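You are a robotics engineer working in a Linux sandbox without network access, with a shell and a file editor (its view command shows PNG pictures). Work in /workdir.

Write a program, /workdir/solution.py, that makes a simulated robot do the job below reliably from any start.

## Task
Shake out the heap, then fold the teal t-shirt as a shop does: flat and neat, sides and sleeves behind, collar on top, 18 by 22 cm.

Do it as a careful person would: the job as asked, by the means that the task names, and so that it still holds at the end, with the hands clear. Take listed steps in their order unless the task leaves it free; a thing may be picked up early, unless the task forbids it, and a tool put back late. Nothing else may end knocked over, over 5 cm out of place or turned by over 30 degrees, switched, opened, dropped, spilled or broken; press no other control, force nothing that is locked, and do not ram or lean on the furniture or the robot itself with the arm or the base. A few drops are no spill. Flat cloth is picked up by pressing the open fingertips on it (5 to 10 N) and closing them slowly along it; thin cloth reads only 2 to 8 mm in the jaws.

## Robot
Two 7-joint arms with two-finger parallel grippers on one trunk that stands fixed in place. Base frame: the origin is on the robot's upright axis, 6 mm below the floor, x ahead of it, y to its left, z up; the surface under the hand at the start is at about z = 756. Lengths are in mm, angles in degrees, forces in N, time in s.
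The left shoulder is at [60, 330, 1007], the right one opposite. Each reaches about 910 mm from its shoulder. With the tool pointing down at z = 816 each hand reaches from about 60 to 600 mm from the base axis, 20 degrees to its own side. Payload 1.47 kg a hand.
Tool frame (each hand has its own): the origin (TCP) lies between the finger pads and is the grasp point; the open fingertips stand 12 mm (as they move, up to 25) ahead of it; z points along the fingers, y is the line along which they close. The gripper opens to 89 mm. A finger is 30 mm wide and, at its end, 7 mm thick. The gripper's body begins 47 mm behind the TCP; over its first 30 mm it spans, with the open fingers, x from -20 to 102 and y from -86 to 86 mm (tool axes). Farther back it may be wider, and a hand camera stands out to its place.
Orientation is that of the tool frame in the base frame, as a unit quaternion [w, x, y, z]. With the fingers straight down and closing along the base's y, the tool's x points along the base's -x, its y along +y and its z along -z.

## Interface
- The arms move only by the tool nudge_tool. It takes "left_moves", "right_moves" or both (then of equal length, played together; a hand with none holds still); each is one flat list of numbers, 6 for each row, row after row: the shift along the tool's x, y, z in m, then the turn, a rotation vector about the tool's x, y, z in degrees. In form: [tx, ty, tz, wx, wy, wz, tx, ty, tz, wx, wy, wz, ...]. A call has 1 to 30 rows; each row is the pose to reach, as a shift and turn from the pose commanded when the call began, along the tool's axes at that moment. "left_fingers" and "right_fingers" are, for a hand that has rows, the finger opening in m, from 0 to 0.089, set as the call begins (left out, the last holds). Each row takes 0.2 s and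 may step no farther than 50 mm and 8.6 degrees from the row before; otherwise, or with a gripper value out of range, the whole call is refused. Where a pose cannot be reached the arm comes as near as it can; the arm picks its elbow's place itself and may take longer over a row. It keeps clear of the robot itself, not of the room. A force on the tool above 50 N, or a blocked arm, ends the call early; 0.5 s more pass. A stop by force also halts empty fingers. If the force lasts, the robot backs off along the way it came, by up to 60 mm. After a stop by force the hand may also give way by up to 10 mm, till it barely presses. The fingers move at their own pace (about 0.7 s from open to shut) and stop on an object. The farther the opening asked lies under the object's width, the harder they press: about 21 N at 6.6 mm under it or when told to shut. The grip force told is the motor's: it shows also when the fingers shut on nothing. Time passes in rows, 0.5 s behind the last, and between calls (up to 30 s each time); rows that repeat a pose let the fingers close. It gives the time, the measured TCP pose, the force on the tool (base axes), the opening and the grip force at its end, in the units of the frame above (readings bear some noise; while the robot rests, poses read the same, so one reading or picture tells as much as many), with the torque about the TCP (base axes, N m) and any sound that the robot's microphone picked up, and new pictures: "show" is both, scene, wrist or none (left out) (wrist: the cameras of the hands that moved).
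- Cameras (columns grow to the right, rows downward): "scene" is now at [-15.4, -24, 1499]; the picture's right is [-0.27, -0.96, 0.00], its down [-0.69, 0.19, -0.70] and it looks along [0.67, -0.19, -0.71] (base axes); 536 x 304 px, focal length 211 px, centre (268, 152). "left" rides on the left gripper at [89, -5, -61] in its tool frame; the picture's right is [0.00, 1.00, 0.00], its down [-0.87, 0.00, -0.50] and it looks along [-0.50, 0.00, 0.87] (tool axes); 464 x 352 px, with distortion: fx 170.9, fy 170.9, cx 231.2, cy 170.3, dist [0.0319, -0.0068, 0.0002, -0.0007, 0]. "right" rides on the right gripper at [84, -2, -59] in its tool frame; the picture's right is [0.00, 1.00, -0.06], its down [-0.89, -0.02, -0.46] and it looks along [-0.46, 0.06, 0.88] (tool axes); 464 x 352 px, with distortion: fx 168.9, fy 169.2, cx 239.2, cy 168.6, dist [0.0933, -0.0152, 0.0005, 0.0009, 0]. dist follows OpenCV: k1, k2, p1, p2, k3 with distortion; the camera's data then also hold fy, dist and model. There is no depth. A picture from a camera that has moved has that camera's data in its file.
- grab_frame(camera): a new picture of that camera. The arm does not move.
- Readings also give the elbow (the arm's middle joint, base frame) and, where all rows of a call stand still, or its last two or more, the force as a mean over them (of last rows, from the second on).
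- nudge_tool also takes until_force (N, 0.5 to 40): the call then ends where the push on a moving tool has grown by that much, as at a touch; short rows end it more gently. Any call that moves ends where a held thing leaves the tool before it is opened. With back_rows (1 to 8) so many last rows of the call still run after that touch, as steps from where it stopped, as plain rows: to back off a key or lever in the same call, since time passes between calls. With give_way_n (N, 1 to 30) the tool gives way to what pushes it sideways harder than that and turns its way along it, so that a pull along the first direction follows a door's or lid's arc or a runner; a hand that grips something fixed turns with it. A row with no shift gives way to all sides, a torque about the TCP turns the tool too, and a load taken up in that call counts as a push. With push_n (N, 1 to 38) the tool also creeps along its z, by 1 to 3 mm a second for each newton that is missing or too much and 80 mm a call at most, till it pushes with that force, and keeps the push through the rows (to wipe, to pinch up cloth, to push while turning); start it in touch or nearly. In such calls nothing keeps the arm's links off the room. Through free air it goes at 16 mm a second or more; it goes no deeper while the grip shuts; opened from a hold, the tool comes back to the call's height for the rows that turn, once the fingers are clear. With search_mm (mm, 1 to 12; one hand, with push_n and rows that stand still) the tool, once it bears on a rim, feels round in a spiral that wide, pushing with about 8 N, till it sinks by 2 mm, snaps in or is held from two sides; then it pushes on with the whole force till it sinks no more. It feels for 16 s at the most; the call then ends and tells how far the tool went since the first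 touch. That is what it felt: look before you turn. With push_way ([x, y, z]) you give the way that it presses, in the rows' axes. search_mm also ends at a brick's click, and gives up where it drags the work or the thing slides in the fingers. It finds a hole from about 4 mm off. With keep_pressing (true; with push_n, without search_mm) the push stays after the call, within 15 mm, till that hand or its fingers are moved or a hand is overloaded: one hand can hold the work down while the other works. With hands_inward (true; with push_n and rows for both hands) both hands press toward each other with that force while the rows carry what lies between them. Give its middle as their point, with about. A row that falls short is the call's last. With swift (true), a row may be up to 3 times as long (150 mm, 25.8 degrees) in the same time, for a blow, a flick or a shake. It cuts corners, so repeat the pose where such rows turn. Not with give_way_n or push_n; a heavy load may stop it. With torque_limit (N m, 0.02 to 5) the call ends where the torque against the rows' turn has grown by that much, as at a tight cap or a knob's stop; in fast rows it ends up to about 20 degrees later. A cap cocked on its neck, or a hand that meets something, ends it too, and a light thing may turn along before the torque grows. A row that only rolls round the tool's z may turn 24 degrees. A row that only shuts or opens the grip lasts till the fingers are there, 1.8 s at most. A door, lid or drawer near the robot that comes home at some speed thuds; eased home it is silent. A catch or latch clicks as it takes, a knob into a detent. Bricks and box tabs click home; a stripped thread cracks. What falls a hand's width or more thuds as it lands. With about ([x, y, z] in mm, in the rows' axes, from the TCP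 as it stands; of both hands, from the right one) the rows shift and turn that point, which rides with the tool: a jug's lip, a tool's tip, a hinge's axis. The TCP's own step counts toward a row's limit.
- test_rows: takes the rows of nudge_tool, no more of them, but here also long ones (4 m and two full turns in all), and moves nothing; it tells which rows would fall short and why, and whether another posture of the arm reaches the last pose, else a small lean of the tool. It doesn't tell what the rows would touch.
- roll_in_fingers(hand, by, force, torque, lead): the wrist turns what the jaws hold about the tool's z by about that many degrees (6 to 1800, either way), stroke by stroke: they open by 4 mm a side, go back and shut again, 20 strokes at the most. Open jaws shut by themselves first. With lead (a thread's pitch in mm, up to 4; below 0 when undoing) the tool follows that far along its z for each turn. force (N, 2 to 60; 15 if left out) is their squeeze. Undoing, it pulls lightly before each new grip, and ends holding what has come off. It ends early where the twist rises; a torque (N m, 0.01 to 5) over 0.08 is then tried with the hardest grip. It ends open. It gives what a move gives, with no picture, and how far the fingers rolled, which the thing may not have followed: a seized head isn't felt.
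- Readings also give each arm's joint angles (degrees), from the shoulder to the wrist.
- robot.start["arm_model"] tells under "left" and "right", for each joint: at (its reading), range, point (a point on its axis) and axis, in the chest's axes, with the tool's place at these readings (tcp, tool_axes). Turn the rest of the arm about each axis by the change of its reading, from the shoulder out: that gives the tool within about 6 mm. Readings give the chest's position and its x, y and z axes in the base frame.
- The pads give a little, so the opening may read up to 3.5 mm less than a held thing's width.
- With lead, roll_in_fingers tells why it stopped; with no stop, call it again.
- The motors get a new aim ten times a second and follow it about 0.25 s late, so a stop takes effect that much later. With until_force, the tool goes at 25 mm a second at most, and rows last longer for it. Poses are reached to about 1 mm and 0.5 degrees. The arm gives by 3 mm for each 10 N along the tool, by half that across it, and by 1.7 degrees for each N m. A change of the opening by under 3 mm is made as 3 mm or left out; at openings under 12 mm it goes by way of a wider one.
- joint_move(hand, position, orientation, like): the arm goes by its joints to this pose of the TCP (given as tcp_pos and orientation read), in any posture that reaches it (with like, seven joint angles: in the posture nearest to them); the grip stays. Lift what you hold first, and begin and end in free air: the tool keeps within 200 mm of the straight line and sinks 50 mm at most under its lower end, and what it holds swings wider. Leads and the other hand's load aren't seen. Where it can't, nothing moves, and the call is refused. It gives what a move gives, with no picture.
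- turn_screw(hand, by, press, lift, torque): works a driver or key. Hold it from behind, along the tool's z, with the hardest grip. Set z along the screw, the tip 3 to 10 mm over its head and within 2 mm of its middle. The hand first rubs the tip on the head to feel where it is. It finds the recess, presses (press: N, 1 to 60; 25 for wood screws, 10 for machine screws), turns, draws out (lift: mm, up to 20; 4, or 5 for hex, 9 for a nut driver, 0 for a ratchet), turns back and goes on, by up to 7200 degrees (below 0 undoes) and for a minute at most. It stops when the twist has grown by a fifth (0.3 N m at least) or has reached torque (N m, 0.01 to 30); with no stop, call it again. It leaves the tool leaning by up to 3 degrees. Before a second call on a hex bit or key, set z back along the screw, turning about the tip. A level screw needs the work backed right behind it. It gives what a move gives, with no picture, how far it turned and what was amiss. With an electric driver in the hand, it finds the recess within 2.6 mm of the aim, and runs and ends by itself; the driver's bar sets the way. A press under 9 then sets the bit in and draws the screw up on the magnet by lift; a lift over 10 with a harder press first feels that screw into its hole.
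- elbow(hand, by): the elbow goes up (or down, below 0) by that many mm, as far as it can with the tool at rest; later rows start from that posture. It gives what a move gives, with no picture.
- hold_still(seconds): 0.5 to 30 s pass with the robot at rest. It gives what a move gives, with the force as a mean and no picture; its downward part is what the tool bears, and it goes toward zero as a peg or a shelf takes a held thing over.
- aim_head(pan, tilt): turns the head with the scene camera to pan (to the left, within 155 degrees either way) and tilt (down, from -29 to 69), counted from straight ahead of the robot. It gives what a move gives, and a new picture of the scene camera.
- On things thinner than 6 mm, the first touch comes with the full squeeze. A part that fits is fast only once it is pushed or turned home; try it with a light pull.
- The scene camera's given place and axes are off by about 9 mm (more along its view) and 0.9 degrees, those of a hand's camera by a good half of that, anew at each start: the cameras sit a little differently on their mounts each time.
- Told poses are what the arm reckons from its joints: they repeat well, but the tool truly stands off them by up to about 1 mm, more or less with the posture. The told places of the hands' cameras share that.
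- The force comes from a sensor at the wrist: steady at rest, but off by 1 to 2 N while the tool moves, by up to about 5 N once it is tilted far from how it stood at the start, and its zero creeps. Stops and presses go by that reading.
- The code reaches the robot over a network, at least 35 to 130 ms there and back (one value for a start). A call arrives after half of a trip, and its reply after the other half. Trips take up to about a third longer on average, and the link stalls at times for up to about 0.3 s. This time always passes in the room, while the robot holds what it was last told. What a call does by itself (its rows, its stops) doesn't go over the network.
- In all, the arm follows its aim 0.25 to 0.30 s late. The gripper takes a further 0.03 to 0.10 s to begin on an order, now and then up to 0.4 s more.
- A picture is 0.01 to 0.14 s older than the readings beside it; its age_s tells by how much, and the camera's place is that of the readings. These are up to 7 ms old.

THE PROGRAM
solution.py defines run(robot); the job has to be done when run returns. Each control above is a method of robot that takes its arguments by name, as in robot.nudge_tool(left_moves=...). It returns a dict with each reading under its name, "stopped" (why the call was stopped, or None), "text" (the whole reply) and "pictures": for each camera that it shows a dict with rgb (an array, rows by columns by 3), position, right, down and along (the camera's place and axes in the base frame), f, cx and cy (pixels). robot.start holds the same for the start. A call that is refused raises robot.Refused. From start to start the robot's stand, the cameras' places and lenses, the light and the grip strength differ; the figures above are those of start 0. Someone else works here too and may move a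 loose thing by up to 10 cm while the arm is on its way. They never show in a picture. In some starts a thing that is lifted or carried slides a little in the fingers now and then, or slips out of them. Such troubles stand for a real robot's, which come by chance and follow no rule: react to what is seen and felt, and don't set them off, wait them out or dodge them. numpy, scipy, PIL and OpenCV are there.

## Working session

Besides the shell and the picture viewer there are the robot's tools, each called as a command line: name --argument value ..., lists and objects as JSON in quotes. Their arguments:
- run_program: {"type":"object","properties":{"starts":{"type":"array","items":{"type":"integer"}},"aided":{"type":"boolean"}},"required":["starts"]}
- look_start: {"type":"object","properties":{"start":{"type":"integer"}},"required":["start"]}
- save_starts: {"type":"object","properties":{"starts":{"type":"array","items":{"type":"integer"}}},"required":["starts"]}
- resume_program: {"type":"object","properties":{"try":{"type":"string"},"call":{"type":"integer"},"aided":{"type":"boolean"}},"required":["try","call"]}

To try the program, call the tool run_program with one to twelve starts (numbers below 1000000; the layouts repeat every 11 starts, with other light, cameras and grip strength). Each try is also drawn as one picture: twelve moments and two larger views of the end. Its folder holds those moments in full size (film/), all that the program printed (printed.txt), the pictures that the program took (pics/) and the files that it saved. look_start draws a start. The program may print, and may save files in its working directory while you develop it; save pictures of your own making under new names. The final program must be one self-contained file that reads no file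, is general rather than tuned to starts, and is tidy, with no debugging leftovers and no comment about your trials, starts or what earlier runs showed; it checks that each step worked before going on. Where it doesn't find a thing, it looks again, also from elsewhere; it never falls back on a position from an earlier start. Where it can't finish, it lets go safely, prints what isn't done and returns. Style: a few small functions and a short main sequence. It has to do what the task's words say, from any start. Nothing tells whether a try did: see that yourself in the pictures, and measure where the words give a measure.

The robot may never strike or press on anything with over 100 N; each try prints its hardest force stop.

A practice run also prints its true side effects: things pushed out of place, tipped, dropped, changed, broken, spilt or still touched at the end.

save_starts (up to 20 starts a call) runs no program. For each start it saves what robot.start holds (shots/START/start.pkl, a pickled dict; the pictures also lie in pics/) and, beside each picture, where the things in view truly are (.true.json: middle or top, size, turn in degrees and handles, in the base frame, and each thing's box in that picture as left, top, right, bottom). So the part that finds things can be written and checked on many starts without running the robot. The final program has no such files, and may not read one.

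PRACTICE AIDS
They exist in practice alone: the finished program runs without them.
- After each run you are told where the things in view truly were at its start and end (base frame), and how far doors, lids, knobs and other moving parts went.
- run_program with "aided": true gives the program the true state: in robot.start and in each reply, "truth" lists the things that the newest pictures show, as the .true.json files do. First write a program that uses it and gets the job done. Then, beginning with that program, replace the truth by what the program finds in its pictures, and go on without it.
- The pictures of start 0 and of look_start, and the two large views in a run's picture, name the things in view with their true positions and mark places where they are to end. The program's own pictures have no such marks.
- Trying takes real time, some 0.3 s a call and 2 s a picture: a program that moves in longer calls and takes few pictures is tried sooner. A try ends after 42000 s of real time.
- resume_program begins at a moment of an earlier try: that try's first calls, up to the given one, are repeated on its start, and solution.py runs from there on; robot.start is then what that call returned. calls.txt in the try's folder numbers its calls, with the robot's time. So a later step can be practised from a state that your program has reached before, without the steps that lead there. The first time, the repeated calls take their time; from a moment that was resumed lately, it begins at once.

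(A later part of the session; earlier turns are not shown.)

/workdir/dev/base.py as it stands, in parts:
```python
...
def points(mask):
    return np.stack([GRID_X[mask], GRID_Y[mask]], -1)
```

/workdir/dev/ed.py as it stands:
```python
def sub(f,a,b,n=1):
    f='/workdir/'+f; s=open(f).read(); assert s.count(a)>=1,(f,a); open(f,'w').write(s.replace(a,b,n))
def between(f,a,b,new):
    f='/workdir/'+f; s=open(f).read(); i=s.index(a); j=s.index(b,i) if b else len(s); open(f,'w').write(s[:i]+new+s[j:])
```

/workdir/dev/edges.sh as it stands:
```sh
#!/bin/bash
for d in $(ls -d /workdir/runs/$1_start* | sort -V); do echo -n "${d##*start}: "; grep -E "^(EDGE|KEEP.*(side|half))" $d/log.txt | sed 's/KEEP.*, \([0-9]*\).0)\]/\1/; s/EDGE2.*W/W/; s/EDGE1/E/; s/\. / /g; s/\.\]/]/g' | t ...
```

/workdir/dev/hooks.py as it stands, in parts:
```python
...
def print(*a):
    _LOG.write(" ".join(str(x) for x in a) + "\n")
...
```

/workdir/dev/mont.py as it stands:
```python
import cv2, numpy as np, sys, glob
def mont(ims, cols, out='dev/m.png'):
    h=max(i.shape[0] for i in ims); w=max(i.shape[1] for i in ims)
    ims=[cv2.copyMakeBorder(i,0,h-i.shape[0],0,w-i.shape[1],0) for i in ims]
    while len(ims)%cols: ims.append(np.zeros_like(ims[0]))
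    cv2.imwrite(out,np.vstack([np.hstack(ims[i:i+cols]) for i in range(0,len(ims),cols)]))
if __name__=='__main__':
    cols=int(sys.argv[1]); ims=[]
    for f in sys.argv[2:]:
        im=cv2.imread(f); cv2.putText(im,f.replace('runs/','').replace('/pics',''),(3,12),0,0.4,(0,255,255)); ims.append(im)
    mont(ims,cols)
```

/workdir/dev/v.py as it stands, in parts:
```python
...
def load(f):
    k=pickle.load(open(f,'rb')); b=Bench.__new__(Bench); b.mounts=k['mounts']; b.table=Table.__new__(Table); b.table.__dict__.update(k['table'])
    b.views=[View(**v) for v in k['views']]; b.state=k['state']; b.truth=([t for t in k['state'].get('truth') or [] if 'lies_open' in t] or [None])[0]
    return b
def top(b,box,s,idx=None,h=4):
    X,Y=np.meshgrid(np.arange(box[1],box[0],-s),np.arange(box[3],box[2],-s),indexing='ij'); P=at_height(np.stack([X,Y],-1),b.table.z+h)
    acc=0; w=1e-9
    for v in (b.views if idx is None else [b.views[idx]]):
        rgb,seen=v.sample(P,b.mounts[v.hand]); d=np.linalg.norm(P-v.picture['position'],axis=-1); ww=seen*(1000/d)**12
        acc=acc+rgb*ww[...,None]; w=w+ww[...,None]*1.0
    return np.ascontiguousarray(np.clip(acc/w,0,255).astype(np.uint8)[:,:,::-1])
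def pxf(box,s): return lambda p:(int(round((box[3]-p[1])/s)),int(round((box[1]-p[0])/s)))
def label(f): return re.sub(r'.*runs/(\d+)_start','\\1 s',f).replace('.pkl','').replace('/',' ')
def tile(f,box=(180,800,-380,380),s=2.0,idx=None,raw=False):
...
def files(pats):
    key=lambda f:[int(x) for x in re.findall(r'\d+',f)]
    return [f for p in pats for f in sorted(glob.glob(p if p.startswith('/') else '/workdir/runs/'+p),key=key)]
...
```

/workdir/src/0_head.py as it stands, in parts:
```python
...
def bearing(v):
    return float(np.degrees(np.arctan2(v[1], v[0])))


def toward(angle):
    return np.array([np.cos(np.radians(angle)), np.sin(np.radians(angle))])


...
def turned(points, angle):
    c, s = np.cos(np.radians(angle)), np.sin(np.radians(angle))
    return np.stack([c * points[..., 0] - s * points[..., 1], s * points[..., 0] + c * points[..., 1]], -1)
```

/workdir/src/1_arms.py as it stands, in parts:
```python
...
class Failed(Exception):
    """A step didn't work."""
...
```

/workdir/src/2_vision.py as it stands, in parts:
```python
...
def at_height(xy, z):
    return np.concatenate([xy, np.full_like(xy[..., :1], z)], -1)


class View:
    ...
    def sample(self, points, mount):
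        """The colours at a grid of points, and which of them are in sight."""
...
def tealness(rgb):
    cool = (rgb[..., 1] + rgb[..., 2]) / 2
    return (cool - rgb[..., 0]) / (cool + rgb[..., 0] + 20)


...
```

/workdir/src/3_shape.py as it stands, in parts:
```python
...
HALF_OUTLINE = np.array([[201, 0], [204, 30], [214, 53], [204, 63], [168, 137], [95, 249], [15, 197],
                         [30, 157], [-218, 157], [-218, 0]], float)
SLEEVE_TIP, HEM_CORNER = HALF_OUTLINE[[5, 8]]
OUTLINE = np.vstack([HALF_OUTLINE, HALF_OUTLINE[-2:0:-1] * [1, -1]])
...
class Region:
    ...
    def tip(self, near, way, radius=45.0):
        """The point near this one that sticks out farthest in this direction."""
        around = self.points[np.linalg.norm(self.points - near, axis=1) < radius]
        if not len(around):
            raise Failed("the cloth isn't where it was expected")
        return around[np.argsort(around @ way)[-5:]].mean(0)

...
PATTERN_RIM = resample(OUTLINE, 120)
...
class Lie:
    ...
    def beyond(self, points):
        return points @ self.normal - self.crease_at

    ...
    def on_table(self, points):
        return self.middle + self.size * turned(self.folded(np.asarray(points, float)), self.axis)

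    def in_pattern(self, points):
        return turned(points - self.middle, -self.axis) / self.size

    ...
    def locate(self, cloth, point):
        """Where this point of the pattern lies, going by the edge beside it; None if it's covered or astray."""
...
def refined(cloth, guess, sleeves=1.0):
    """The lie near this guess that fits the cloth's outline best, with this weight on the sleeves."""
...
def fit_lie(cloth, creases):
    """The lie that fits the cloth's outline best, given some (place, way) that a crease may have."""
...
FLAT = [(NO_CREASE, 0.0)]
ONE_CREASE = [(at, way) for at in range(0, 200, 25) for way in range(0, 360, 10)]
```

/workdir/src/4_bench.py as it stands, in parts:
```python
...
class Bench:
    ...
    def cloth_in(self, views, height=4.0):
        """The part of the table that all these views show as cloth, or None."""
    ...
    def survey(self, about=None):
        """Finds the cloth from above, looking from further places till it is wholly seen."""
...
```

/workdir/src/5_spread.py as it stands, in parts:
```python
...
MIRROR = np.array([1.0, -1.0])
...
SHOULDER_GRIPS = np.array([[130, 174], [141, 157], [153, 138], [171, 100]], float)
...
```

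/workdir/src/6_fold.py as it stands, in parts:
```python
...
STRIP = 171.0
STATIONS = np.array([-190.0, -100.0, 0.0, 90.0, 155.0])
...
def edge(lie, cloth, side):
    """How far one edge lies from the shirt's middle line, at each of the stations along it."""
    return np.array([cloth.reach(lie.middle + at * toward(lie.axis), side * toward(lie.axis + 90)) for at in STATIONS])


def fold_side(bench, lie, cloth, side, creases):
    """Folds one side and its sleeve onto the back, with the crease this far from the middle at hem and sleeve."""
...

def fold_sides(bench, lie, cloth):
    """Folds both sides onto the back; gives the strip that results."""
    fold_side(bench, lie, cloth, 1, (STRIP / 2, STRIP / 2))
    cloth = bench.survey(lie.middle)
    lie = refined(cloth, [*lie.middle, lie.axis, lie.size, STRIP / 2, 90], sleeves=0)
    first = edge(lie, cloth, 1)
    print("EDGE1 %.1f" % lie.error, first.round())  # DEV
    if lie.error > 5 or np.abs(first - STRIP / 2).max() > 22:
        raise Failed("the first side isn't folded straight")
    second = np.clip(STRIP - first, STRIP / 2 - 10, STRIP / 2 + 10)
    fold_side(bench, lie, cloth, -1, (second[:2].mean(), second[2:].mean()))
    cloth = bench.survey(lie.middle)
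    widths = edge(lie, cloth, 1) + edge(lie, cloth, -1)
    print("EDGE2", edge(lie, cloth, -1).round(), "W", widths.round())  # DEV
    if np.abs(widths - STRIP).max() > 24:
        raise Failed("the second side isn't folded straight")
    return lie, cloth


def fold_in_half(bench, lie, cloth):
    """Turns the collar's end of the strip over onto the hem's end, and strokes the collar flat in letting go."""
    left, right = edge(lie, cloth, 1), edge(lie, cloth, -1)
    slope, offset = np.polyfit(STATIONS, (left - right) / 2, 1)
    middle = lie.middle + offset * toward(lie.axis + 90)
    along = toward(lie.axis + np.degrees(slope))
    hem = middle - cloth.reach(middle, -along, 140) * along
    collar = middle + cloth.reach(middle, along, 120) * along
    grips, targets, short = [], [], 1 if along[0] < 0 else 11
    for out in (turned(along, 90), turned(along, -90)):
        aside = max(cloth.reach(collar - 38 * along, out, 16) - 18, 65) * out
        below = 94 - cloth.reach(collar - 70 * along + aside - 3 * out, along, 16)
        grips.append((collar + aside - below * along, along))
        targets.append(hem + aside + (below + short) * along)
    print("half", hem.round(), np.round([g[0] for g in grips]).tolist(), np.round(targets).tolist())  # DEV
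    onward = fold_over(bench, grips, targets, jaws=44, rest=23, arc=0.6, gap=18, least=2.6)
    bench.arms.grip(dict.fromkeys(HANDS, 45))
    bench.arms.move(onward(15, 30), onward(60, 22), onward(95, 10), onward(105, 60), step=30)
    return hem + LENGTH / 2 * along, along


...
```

View /workdir/dev/m.png

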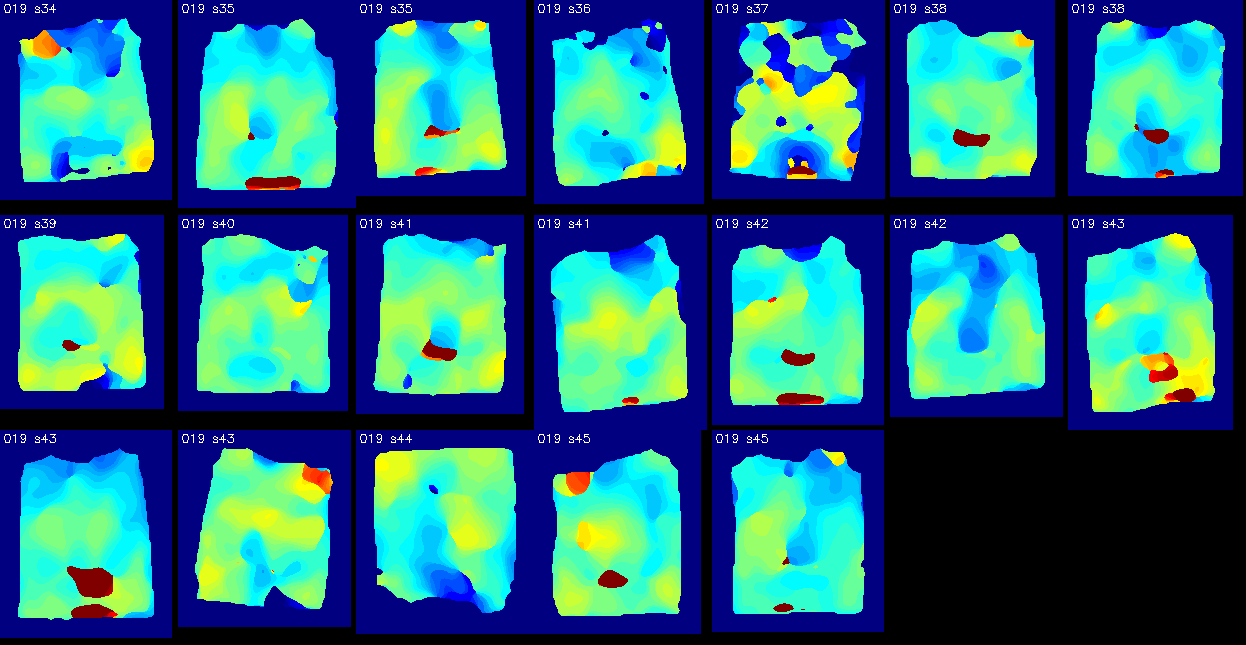

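```bash
cd /workdir; for s in 34 35 36 37 38 39 40 41 42 43 44 45; do grep -h 'EDGE' runs/019_start$s/log.txt | sed 's/\. / /g; s/\.\]/]/g; s/  */ /g' | paste - - | sed "s/^/$s /"; done; cat dev/v.py dev/z.py
```

```text
34 EDGE1 1.5 [83 87 87 86 83]	EDGE2 [ 92 93 101 103 108] W [163 168 175 175 176]
35 EDGE1 1.3 [86 88 85 85 80]	EDGE2 [ 96 101 105 101 101] W [174 178 178 170 163]
35 EDGE1 1.6 [83 84 86 83 80]	EDGE2 [ 92 100 104 103 100] W [161 171 174 170 163]
36 EDGE1 1.5 [78 83 84 87 86]	EDGE2 [ 97 101 101 100 100] W [161 172 174 176 175]
37 EDGE1 1.8 [92 90 88 89 86]	EDGE2 [92 96 98 97 98] W [180 181 174 171 167]
38 EDGE1 1.7 [84 84 83 86 84]	EDGE2 [ 96 96 100 102 102] W [168 170 171 174 172]
38 EDGE1 2.1 [88 87 87 85 85]	EDGE2 [ 91 96 96 104 103] W [172 179 177 180 175]
39 EDGE1 1.1 [84 83 81 82 81]	EDGE2 [ 97 100 104 105 105] W [162 167 170 173 170]
40 EDGE1 1.3 [83 83 80 81 82]	EDGE2 [ 99 100 106 107 107] W [170 169 172 171 172]
41 EDGE1 1.6 [89 86 82 80 80]	EDGE2 [ 89 97 103 104 107] W [164 169 172 172 175]
41 EDGE1 2.0 [86 85 78 75 73]	EDGE2 [ 96 102 104 108 110] W [167 173 169 167 166]
42 EDGE1 1.3 [86 84 81 81 77]	EDGE2 [ 94 100 103 109 111] W [168 172 173 176 173]
42 EDGE1 1.5 [85 88 87 85 86]	EDGE2 [ 92 95 100 97 96] W [167 171 175 170 168]
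43 EDGE1 1.8 [85 84 87 87 88]	EDGE2 [92 94 96 97 92] W [165 168 170 172 167]
43 EDGE1 1.5 [86 93 91 89 87]	EDGE2 [86 93 98 95 95] W [165 178 181 178 176]
43 EDGE1 2.1 [86 90 93 94 88]	EDGE2 [85 91 93 94 95] W [159 173 177 179 170]
44 EDGE1 2.3 [89 94 96 92 88]	EDGE2 [94 94 92 94 96] W [181 187 184 179 176]
45 EDGE1 1.8 [82 79 77 81 80]	EDGE2 [ 95 101 104 107 105] W [161 165 168 174 169]
45 EDGE1 1.4 [87 84 82 82 78]	EDGE2 [ 94 100 100 102 108] W [168 172 170 170 173]
"""usage: v.py COLS [-s scale] [-b x0,x1,y0,y1] [-raw] [-i viewindex] pkl-globs...  -> dev/m.png (top views, far = up)"""
import sys, pickle, glob, re, numpy as np, cv2
sys.path.insert(0,'/workdir/dev')
from mont import mont
exec(''.join(l for f in sorted(glob.glob('/workdir/src/*.py')) for l in open(f) if not l.rstrip().endswith('# DEV')))
def load(f):
    k=pickle.load(open(f,'rb')); b=Bench.__new__(Bench); b.mounts=k['mounts']; b.table=Table.__new__(Table); b.table.__dict__.update(k['table'])
    b.views=[View(**v) for v in k['views']]; b.state=k['state']; b.truth=([t for t in k['state'].get('truth') or [] if 'lies_open' in t] or [None])[0]
    return b
def top(b,box,s,idx=None,h=4):
    X,Y=np.meshgrid(np.arange(box[1],box[0],-s),np.arange(box[3],box[2],-s),indexing='ij'); P=at_height(np.stack([X,Y],-1),b.table.z+h)
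    acc=0; w=1e-9
    for v in (b.views if idx is None else [b.views[idx]]):
        rgb,seen=v.sample(P,b.mounts[v.hand]); d=np.linalg.norm(P-v.picture['position'],axis=-1); ww=seen*(1000/d)**12
        acc=acc+rgb*ww[...,None]; w=w+ww[...,None]*1.0
    return np.ascontiguousarray(np.clip(acc/w,0,255).astype(np.uint8)[:,:,::-1])
def pxf(box,s): return lambda p:(int(round((box[3]-p[1])/s)),int(round((box[1]-p[0])/s)))
def label(f): return re.sub(r'.*runs/(\d+)_start','\\1 s',f).replace('.pkl','').replace('/',' ')
def tile(f,box=(180,800,-380,380),s=2.0,idx=None,raw=False):
    b=load(f)
    if raw: im=np.ascontiguousarray(b.views[idx or 0].picture['rgb'][:,:,::-1])
    else:
        im=top(b,box,s,idx); px=pxf(box,s)
        if b.truth:
            for n,c in zip('hHsSn',b.truth['own_corners']+[b.truth['neck']]):
                cv2.circle(im,px(c),2,(0,0,255),-1); cv2.putText(im,n,px(c),0,0.5,(0,0,255))
    cv2.putText(im,label(f),(3,14),0,0.5,(0,255,255))
    return im
def files(pats):
    key=lambda f:[int(x) for x in re.findall(r'\d+',f)]
    return [f for p in pats for f in sorted(glob.glob(p if p.startswith('/') else '/workdir/runs/'+p),key=key)]
if __name__=='__main__':
    a=sys.argv[1:]; cols=int(a.pop(0)); kw={}
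    while a[0].startswith('-'):
        o=a.pop(0)
        if o=='-s': kw['s']=float(a.pop(0))
        if o=='-b': kw['box']=[float(x) for x in a.pop(0).split(',')]
        if o=='-i': kw['idx']=int(a.pop(0))
        if o=='-raw': kw['raw']=True
    mont([tile(f,**kw) for f in files(a)],cols,'/workdir/dev/m.png')
"""usage: z.py COLS scale halfx halfy globs -> tiles centred on the cloth"""
import sys; sys.path.insert(0,'/workdir/dev')
from v import *
cols,s,hx,hy=int(sys.argv[1]),*map(float,sys.argv[2:5]); T=[]
for f in files(sys.argv[5:]):
    b=load(f); r=b.cloth_in(b.views); c=(r.points.min(0)+r.points.max(0))/2 if r else np.array([500,0])
    T.append(tile(f,box=(c[0]-hx,c[0]+hx-1e-3,c[1]-hy,c[1]+hy-1e-3),s=s))
mont(T,cols,'/workdir/dev/m.png')
```

```bash
cd /workdir && cat dev/g.py; cat > dev/g2.py <<'EOF'
"""collar end of the strip with half-fold grips"""
import sys; sys.path.insert(0,'/workdir/dev')
from v import *
import os
T=[]
for f in files(sys.argv[2:]):
    b=load(f); L=open(os.path.dirname(f)+'/log.txt').read(); tag=os.path.basename(f)[1:-4]
    m=re.search(r'half \[.*?\] (\[\[.*?\]\])',L[L.index('KEEP '+tag):]); g=np.array(eval(m[1])); c=g.mean(0); s=0.8
    sg=1 if c[0]<500 else -1
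    box=(c[0]-90+30*sg,c[0]+90+30*sg-1e-3,c[1]-120,c[1]+120-1e-3)
    im=top(b,box,s,h=10).astype(float); mm=np.median(im[tealness(im[...,::-1])>0.15],axis=0); im=np.clip(128+(im/mm.mean()*110-110)*1.8,0,255).astype(np.uint8)
    px=pxf(box,s)
    for p in g:
        for d in (-22,22): cv2.line(im,px(p+[d,-15]),px(p+[d,15]),(0,0,255),1)
    cv2.putText(im,label(f)[4:11],(3,14),0,0.5,(0,255,255)); T.append(im)
mont(T,int(sys.argv[1]),'/workdir/dev/m.png')
EOF
python dev/g2.py 5 '019_start*/k*_side2.pkl'
```

```text
"""usage: g.py COLS globs(side2) -> collar end with the half fold's grips"""
import sys,os; sys.path.insert(0,'/workdir/dev')
from v import *
T=[]
for f in files(sys.argv[2:]):
    b=load(f); L=open(os.path.dirname(f)+'/log.txt').read().split('KEEP '+os.path.basename(f)[1:-4])[1]
    l=[x for x in L.split('\n') if x.startswith('half')]
    if not l: continue
    g=np.array(eval('[['+l[0].split('[[')[1].strip())); c=g.mean(0); al=turned(unit(g[0]-g[1]),-90); s=0.6
    A,C=np.meshgrid(np.arange(50,-150,-s),np.arange(115,-115,-s),indexing='ij'); P=c+A[...,None]*al+C[...,None]*turned(al,90)
    acc=0;w=1e-9
    for v in b.views:
        rgb,seen=v.sample(at_height(P,b.table.z+10),b.mounts[v.hand]); m=np.median(rgb[tealness(rgb)>0.15],axis=0); acc=acc+seen[...,None]*rgb/m.mean(); w=w+seen[...,None]
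    im=np.clip(128+(acc/w*110-110)*2.2,0,255).astype(np.uint8)[...,::-1].copy()
    for p in g:
        a,cc=(p-c)@al,(p-c)@turned(al,90)
        for sg in(1,-1): cv2.rectangle(im,(int((115-cc-15)/s),int((50-a-sg*18)/s)),(int((115-cc+15)/s),int((50-a-sg*25)/s)),(0,0,255),1)
    cv2.putText(im,label(f),(3,14),0,0.5,(0,255,255)); T.append(im)
mont(T,int(sys.argv[1]),'/workdir/dev/m.png')
```

View /workdir/dev/m.png

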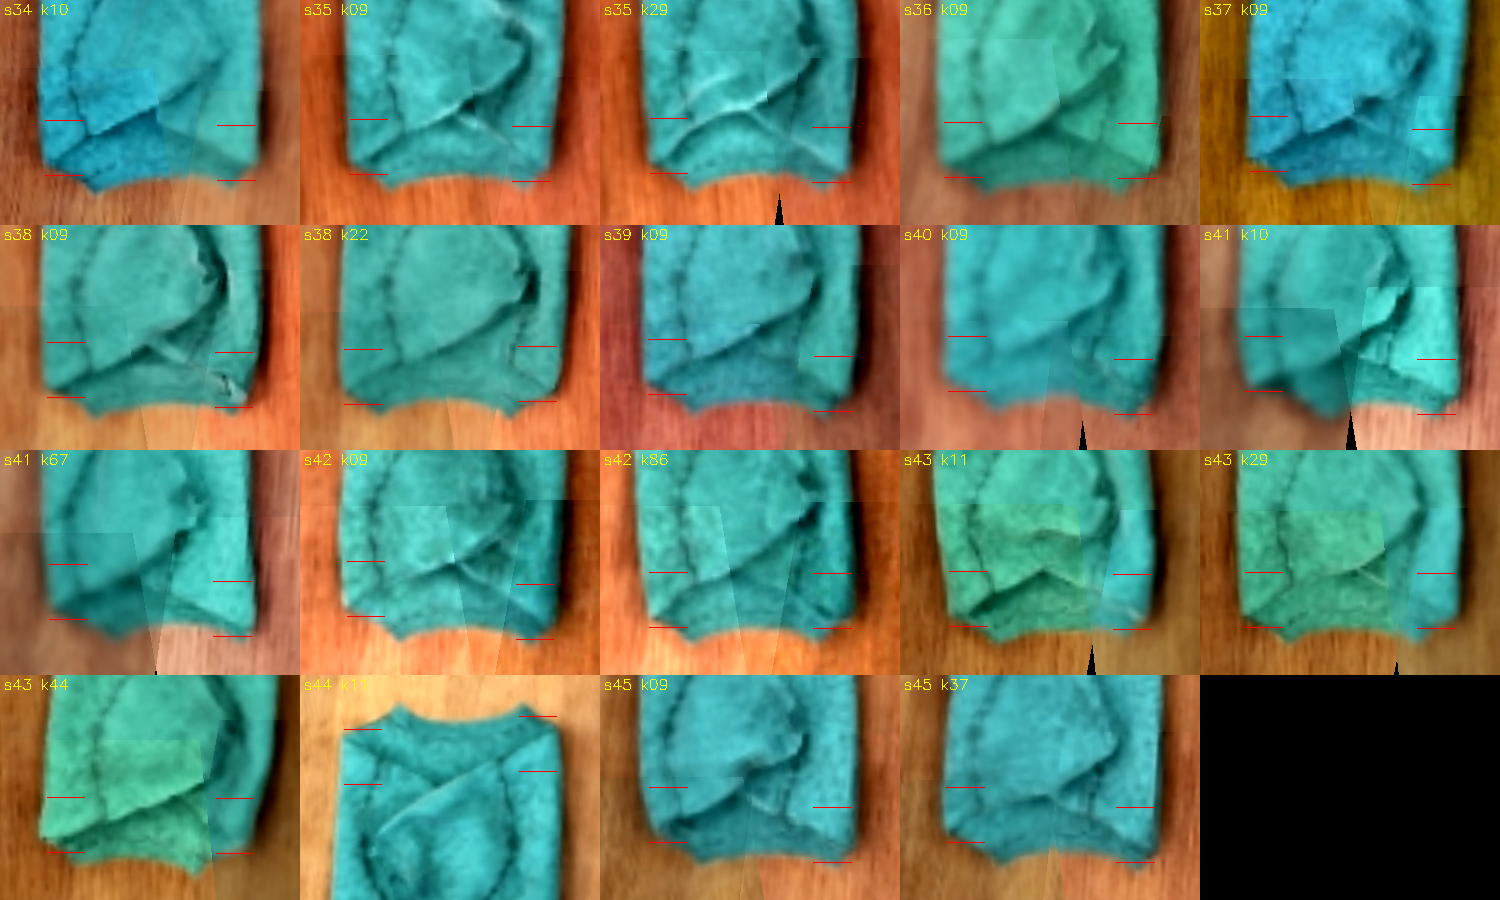

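```bash
cd /workdir && cat > dev/sym.py <<'EOF'
"""symmetry of the strip about the collar"""
import sys; sys.path.insert(0,'/workdir/dev')
from v import *
import os
R=[]
for f in files(sys.argv[1:]):
    n=int(re.search(r'k(\d+)_side2',f)[1]); d=os.path.dirname(f)
    b0=load(f'{d}/k{n-2:02d}_survey.pkl'); c0=b0.cloth_in(b0.views); lie=refined(c0,fit_lie(c0,FLAT).values,sleeves=0); out=[]
    for g in (f'{d}/k{n-2:02d}_survey.pkl',f'{d}/k{n-1:02d}_side1.pkl',f):
        b=load(g); c=b.cloth_in(b.views); P=turned(c.points-lie.middle,-lie.axis)
        Q=P[(P[:,1]<-25)&(P[:,1]>-85)]; tip=Q[np.argsort(Q[:,0])[-6:]].mean(0); mid=tip[1]+53
        r=P[np.abs(P[:,0]-(tip[0]-50))<6][:,1]; h=P[np.abs(P[:,0]+190)<6][:,1]
        out+=[mid,r.max()-mid,mid-r.min(),h.max(),-h.min()]
    R.append(out); print(label(f)[:11],*[np.round(out[k:k+5]).astype(int) for k in (0,5,10)])
print('mean',np.mean(R,0).round(1)); print('sd',np.std(R,0).round(1))
EOF
python dev/sym.py '019_start*/k*_side2.pkl'; python dev/sym.py '01[34]_start*/k*_side2.pkl' | tail -4
```

```text
019 s34 k10 [  7 142 163 156 163] [ 18  75 171  89 153] [ 2 77 97 78 85]
019 s35 k09 [  7 147 163 154 158] [ 19  73 171  92 152] [-1 75 85 84 88]
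019 s35 k29 [ 10 148 168 150 156] [ 22  69 173  90 150] [ 5 71 91 76 84]
019 s36 k09 [  4 167 161 155 159] [ 21  80 172  89 147] [ 8 83 93 75 85]
019 s37 k09 [  8 153 170 154 163] [ 24  76 177  94 157] [ 8 74 91 92 88]
019 s38 k09 [ 15 146 182 153 161] [ 22  75 187  89 155] [ 7 76 94 77 91]
019 s38 k22 [ -7 154 168 153 150] [ 11  88 176  94 144] [-3 90 84 86 84]
019 s39 k09 [  5 163 165 152 156] [ 19  76 168  94 148] [ 3 76 92 76 84]
019 s40 k09 [ 12 148 182 154 158] [ 21  75 189  92 148] [ 6 74 98 80 90]
019 s41 k10 [ 25 165 207 155 159] [ 25  66 200  95 153] [ 24  54 120  81  81]
019 s41 k67 [ 16 161 183 155 162] [ 26  60 195  91 154] [ 11  58 107  75  91]
019 s42 k09 [ 10 140 164 152 158] [ 22  70 170  92 152] [ 5 71 99 80 86]
019 s42 k86 [  9 155 175 153 160] [ 22  76 187  91 152] [ 9 75 92 81 86]
019 s43 k11 [ 14 169 183 153 162] [ 25  73 191  93 152] [19 67 97 81 84]
019 s43 k29 [  4 171 161 153 159] [ 20  83 171  93 155] [15 80 94 85 79]
019 s43 k44 [  1 161 180 156 159] [ 11  85 186  94 149] [-2 86 84 82 76]
019 s44 k11 [ -8 168 162 158 160] [  1  95 167  90 156] [-6 94 80 88 92]
019 s45 k09 [ 11 162 178 151 158] [ 23  68 182  91 148] [ 10  65 103  75  84]
019 s45 k37 [ 14 145 179 156 162] [ 25  69 183  92 156] [ 10  71 101  78  88]
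mean [  8.4 156.  173.5 153.9 159.   19.8  75.3 179.8  91.9 151.6   6.8  74.6
  94.9  80.5  85.6]
sd [ 7.5  9.7 11.3  2.   2.9  6.   8.   9.6  1.9  3.4  7.4  9.6  8.9  4.7
  4. ]
mean [  7.6 149.3 173.5 154.5 158.1  18.6  78.1 179.1  94.1 151.1   7.1  77.4
  91.9  83.7  83.1]
sd [ 8.9 13.4 11.1  1.8  3.4  6.8  7.1  9.4  3.6  3.7  9.   8.5 10.3  4.4
  4.1]
```

```bash
cd /workdir && cat > dev/sym2.py <<'EOF'
import sys; sys.path.insert(0,'/workdir/dev')
from v import *
import os
R=[];T=[]
for f in files(sys.argv[1:]):
    n=int(re.search(r'k(\d+)_side2',f)[1]); d=os.path.dirname(f)
    b=load(f'{d}/k{n-2:02d}_survey.pkl'); c=b.cloth_in(b.views); lie=refined(c,fit_lie(c,FLAT).values,sleeves=0)
    tips=[c.tip(lie.on_table([205,53*s]),toward(lie.axis),40) for s in (1,-1)]; t=lie.in_pattern(np.array(tips))*lie.size
    s=1.5; A,C=np.meshgrid(np.arange(250,-20,-s),np.arange(280,-280,-s),indexing='ij'); P=lie.middle+turned(np.stack([A,C],-1),lie.axis)
    acc=0;w=1e-9
    for v in b.views:
        rgb,seen=v.sample(at_height(P,b.table.z+5),b.mounts[v.hand]); m=np.median(rgb[tealness(rgb)>0.15],axis=0); acc=acc+seen[...,None]*rgb/m.mean(); w=w+seen[...,None]
    im=np.clip(128+(acc/w*110-110)*2,0,255).astype(np.uint8)[...,::-1].copy()
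    px=lambda p:(int((280-p[1])/s),int((250-p[0])/s))
    for p in PATTERN_RIM*lie.size: cv2.circle(im,px(p),1,(255,255,255),-1)
    for p in t: cv2.circle(im,px(p),2,(0,0,255),-1)
    cv2.putText(im,label(f)[4:11],(3,14),0,0.5,(0,255,255)); T.append(im)
    b2=load(f); c2=b2.cloth_in(b2.views); P=turned(c2.points-lie.middle,-lie.axis)
    Q=P[(P[:,1]<-25)&(P[:,1]>-85)]; tip=Q[np.argsort(Q[:,0])[-6:]].mean(0); mid=tip[1]+(t[0,1]-t[1,1])/2
    r=P[np.abs(P[:,0]-(tip[0]-50))<6][:,1]
    R.append([t[:,1].mean(),(t[0,1]-t[1,1])/2,r.max()-mid,mid-r.min()])
R=np.array(R); print(R.round().astype(int).tolist()); print(R.mean(0),R.std(0)); print(np.polyfit(R[:,0],R[:,2],1),np.polyfit(R[:,0],R[:,3],1), np.std(R[:,2]-np.polyval(np.polyfit(R[:,0],R[:,2],1),R[:,0])))
mont(T[:20],4,'/workdir/dev/m.png')
EOF
python dev/sym2.py '019_start*/k*_side2.pkl' '01[34]_start*/k*_side2.pkl'
```

```text
[[7, 53, 77, 97], [6, 51, 77, 83], [8, 51, 72, 90], [2, 51, 85, 91], [6, 51, 76, 89], [11, 49, 79, 91], [-7, 52, 91, 83], [4, 51, 78, 90], [10, 51, 76, 96], [18, 39, 68, 106], [14, 51, 59, 105], [8, 52, 72, 98], [4, 49, 79, 87], [9, 50, 71, 94], [1, 50, 83, 91], [-7, 46, 93, 77], [-9, 52, 95, 79], [7, 49, 69, 99], [13, 51, 74, 98], [-4, 51, 82, 86], [27, 48, 75, 105], [3, 52, 80, 90], [2, 51, 85, 90], [10, 52, 74, 90], [20, 41, 71, 100], [6, 51, 88, 84], [5, 52, 85, 90], [11, 50, 74, 93], [7, 49, 80, 82], [6, 52, 80, 104], [-3, 51, 92, 85], [-5, 52, 91, 83], [18, 49, 75, 99], [-12, 48, 93, 62], [-9, 50, 92, 69], [3, 51, 87, 77], [6, 47, 84, 84], [16, 50, 73, 89], [10, 51, 60, 99], [3, 52, 83, 82], [2, 49, 81, 83], [7, 51, 79, 89], [11, 51, 69, 98], [3, 51, 74, 94], [15, 52, 77, 95], [4, 53, 66, 103], [11, 51, 77, 107], [-4, 50, 88, 85], [-11, 50, 89, 82]]
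[ 5.37778227 50.13987843 79.14394483 90.20830161] [8.20462961 2.58984892 8.39610472 9.36010174]
[-0.7705759  83.28793425] [ 0.87389996 85.50865791] 5.524782839027038
```

View /workdir/dev/m.png

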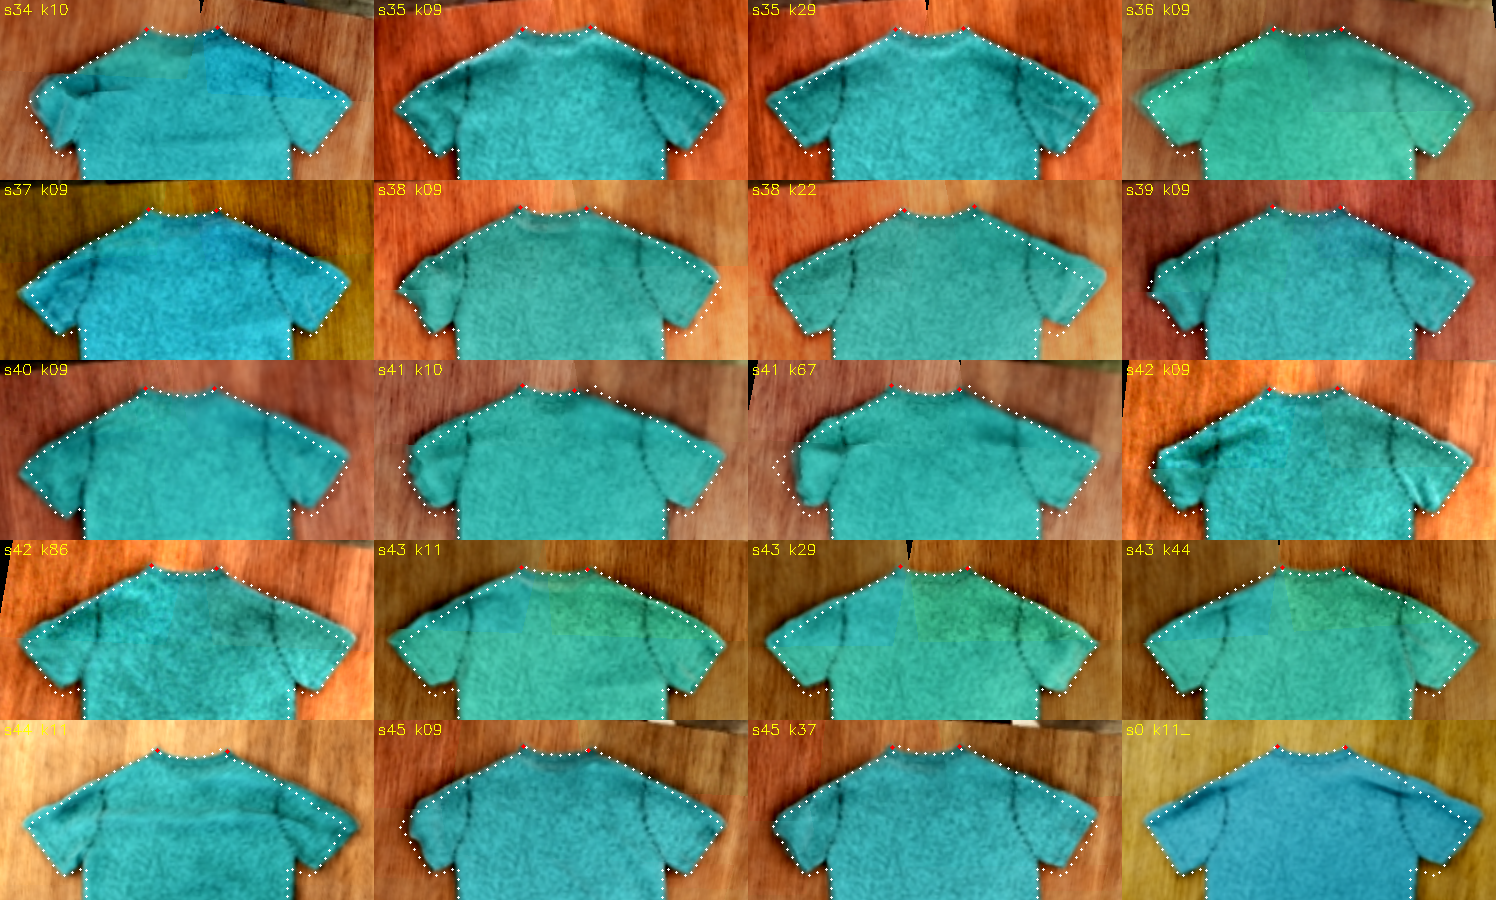

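```bash
cd /workdir && PYTHONPATH=dev python - <<'EOF'
from ed import *
between('src/6_fold.py', 'def fold_sides(', 'def fold_in_half(', '''def collar_offset(lie, cloth):
    """How far to the left of the body's middle line the collar lies."""
    tips = [cloth.tip(lie.on_table(COLLAR_TIP * mirror), toward(lie.axis), 45) for mirror in (1, MIRROR)]
    return lie.in_pattern(np.mean(tips, axis=0))[1]


def fold_sides(bench, lie, cloth):
    """Folds both sides onto the back, evenly about the collar; gives the strip that results."""
    aim = STRIP / 2 + np.interp(STATIONS, [HEM_CORNER[0], COLLAR_TIP[0]], [0, collar_offset(lie, cloth)])
    fold_side(bench, lie, cloth, 1, aim[[0, 3]])
    cloth = bench.survey(lie.middle)
    lie = refined(cloth, [*lie.middle, lie.axis, lie.size, STRIP / 2, 90], sleeves=0)
    first = edge(lie, cloth, 1)
    print("EDGE1 %.1f" % lie.error, first.round(), aim[-1].round())  # DEV
    if lie.error > 5 or np.abs(first - aim).max() > 22:
        raise Failed("the first side isn't folded straight")
    second = STRIP - np.clip(first, aim - 10, aim + 10)
    fold_side(bench, lie, cloth, -1, np.polyval(np.polyfit(STATIONS, second, 1), STATIONS[[0, 3]]))
    cloth = bench.survey(lie.middle)
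    widths = edge(lie, cloth, 1) + edge(lie, cloth, -1)
    print("EDGE2", edge(lie, cloth, -1).round(), "W", widths.round())  # DEV
    if np.abs(widths - STRIP).max() > 24:
        raise Failed("the second side isn't folded straight")
    return lie, cloth


''')
sub('src/3_shape.py', "SLEEVE_TIP, HEM_CORNER = HALF_OUTLINE[[5, 8]]", "COLLAR_TIP, SLEEVE_TIP, HEM_CORNER = HALF_OUTLINE[[2, 5, 8]]")
EOF
sed -n 48,80p src/6_fold.py | grep -c def; python dev/v.py 7 -s 3.3 '019_start41/k*_survey.pkl' '019_start42/k*_survey.pkl'; for s in 41 42; do grep -A3 'survey' runs/019_start$s/log.txt | grep '^fit' | awk '{printf "%s/%s p%d; ", $2,$12,$(NF-2)}'; echo; done
```

```text
2
82.6/70.6 p16; 28.7/3.8 p0; 1.8/1.8 p0; 2.2/2.2 p0; 86.2/53.5 p8556; 50.5/4.8 p0; 62.2/8.9 p0; 47.4/4.7 p0; 62.8/7.1 p0; 39.1/4.1 p16; 46.3/3.7 p20; 42.8/3.4 p196; 50.0/4.4 p0; 2.3/2.3 p7384; 34.8/4.1 p0; 2.2/2.2 p0; 2.6/2.6 p0; 
116.4/73.6 p0; 28.3/4.1 p0; 1.4/1.4 p0; 85.7/52.6 p9320; 66.7/12.0 p4; 58.6/20.7 p440; 82.7/22.8 p20; 37.0/3.7 p0; 2.6/2.6 p7444; 52.7/5.8 p0; 51.9/7.7 p0; 58.4/5.8 p0; 65.8/10.3 p0; 62.5/8.6 p0; 63.3/9.0 p0; 62.6/10.2 p0; 62.0/7.9 p0; 62.3/8.9 p0; 3.8/3.8 p0; 1.8/1.8 p0; 
```

View /workdir/dev/m.png

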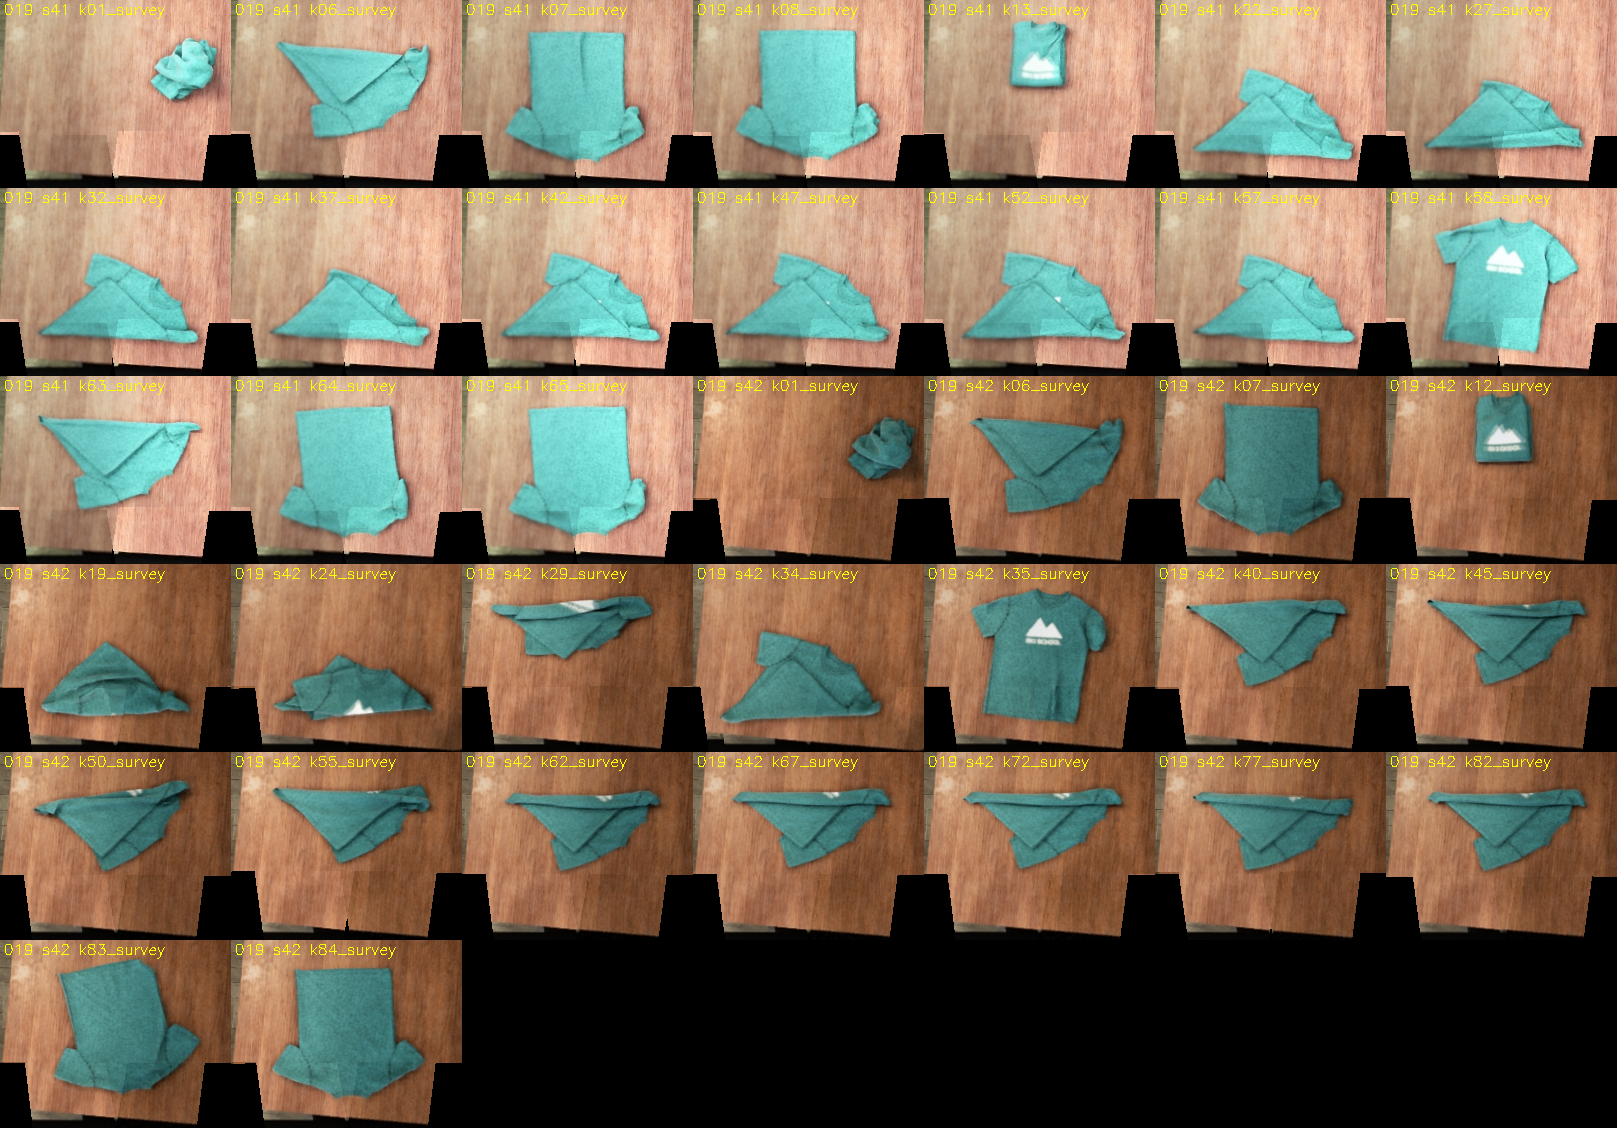

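```bash
cd /workdir && cat > dev/t_sh.py <<'EOF'
import sys; sys.path.insert(0,'/workdir/dev')
from v import *
T=[]
for f in files(sys.argv[2:]):
    b=load(f); c=b.cloth_in(b.views); lie=fit_lie(c,ONE_CREASE); m=(c.points.min(0)+c.points.max(0))/2; s=1.6
    box=(m[0]-180,m[0]+180-1e-3,m[1]-300,m[1]+300-1e-3); im=tile(f,box,s); px=pxf(box,s)
    for p in PATTERN_RIM: cv2.circle(im,px(lie.on_table(p)),1,(255,255,255) if lie.beyond(p)<0 else (255,0,0),-1)
    for mir in (1,MIRROR):
        for p in SHOULDER_GRIPS*mir:
            sp=lie.locate(c,p); cv2.circle(im,px(lie.on_table(p) if sp is None else sp),3,(0,0,255) if sp is None else (0,255,255),-1)
    cv2.putText(im,'%.1f size %.2f cr %.0f %.0f'%(lie.error,lie.size,lie.crease_at,bearing(lie.normal)),(3,im.shape[0]-5),0,0.5,(0,255,255)); T.append(im)
mont(T,int(sys.argv[1]),'/workdir/dev/m.png')
EOF
python dev/t_sh.py 4 019_start41/k{06,22,27,32,37,42,47,57}_survey.pkl 019_start42/k{34,40,45,50,55,67,77,82}_survey.pkl 019_start43/k21_survey.pkl 019_start45/k{23,28}_survey.pkl 019_start35/k20_survey.pkl
```

```text
(no output)
```

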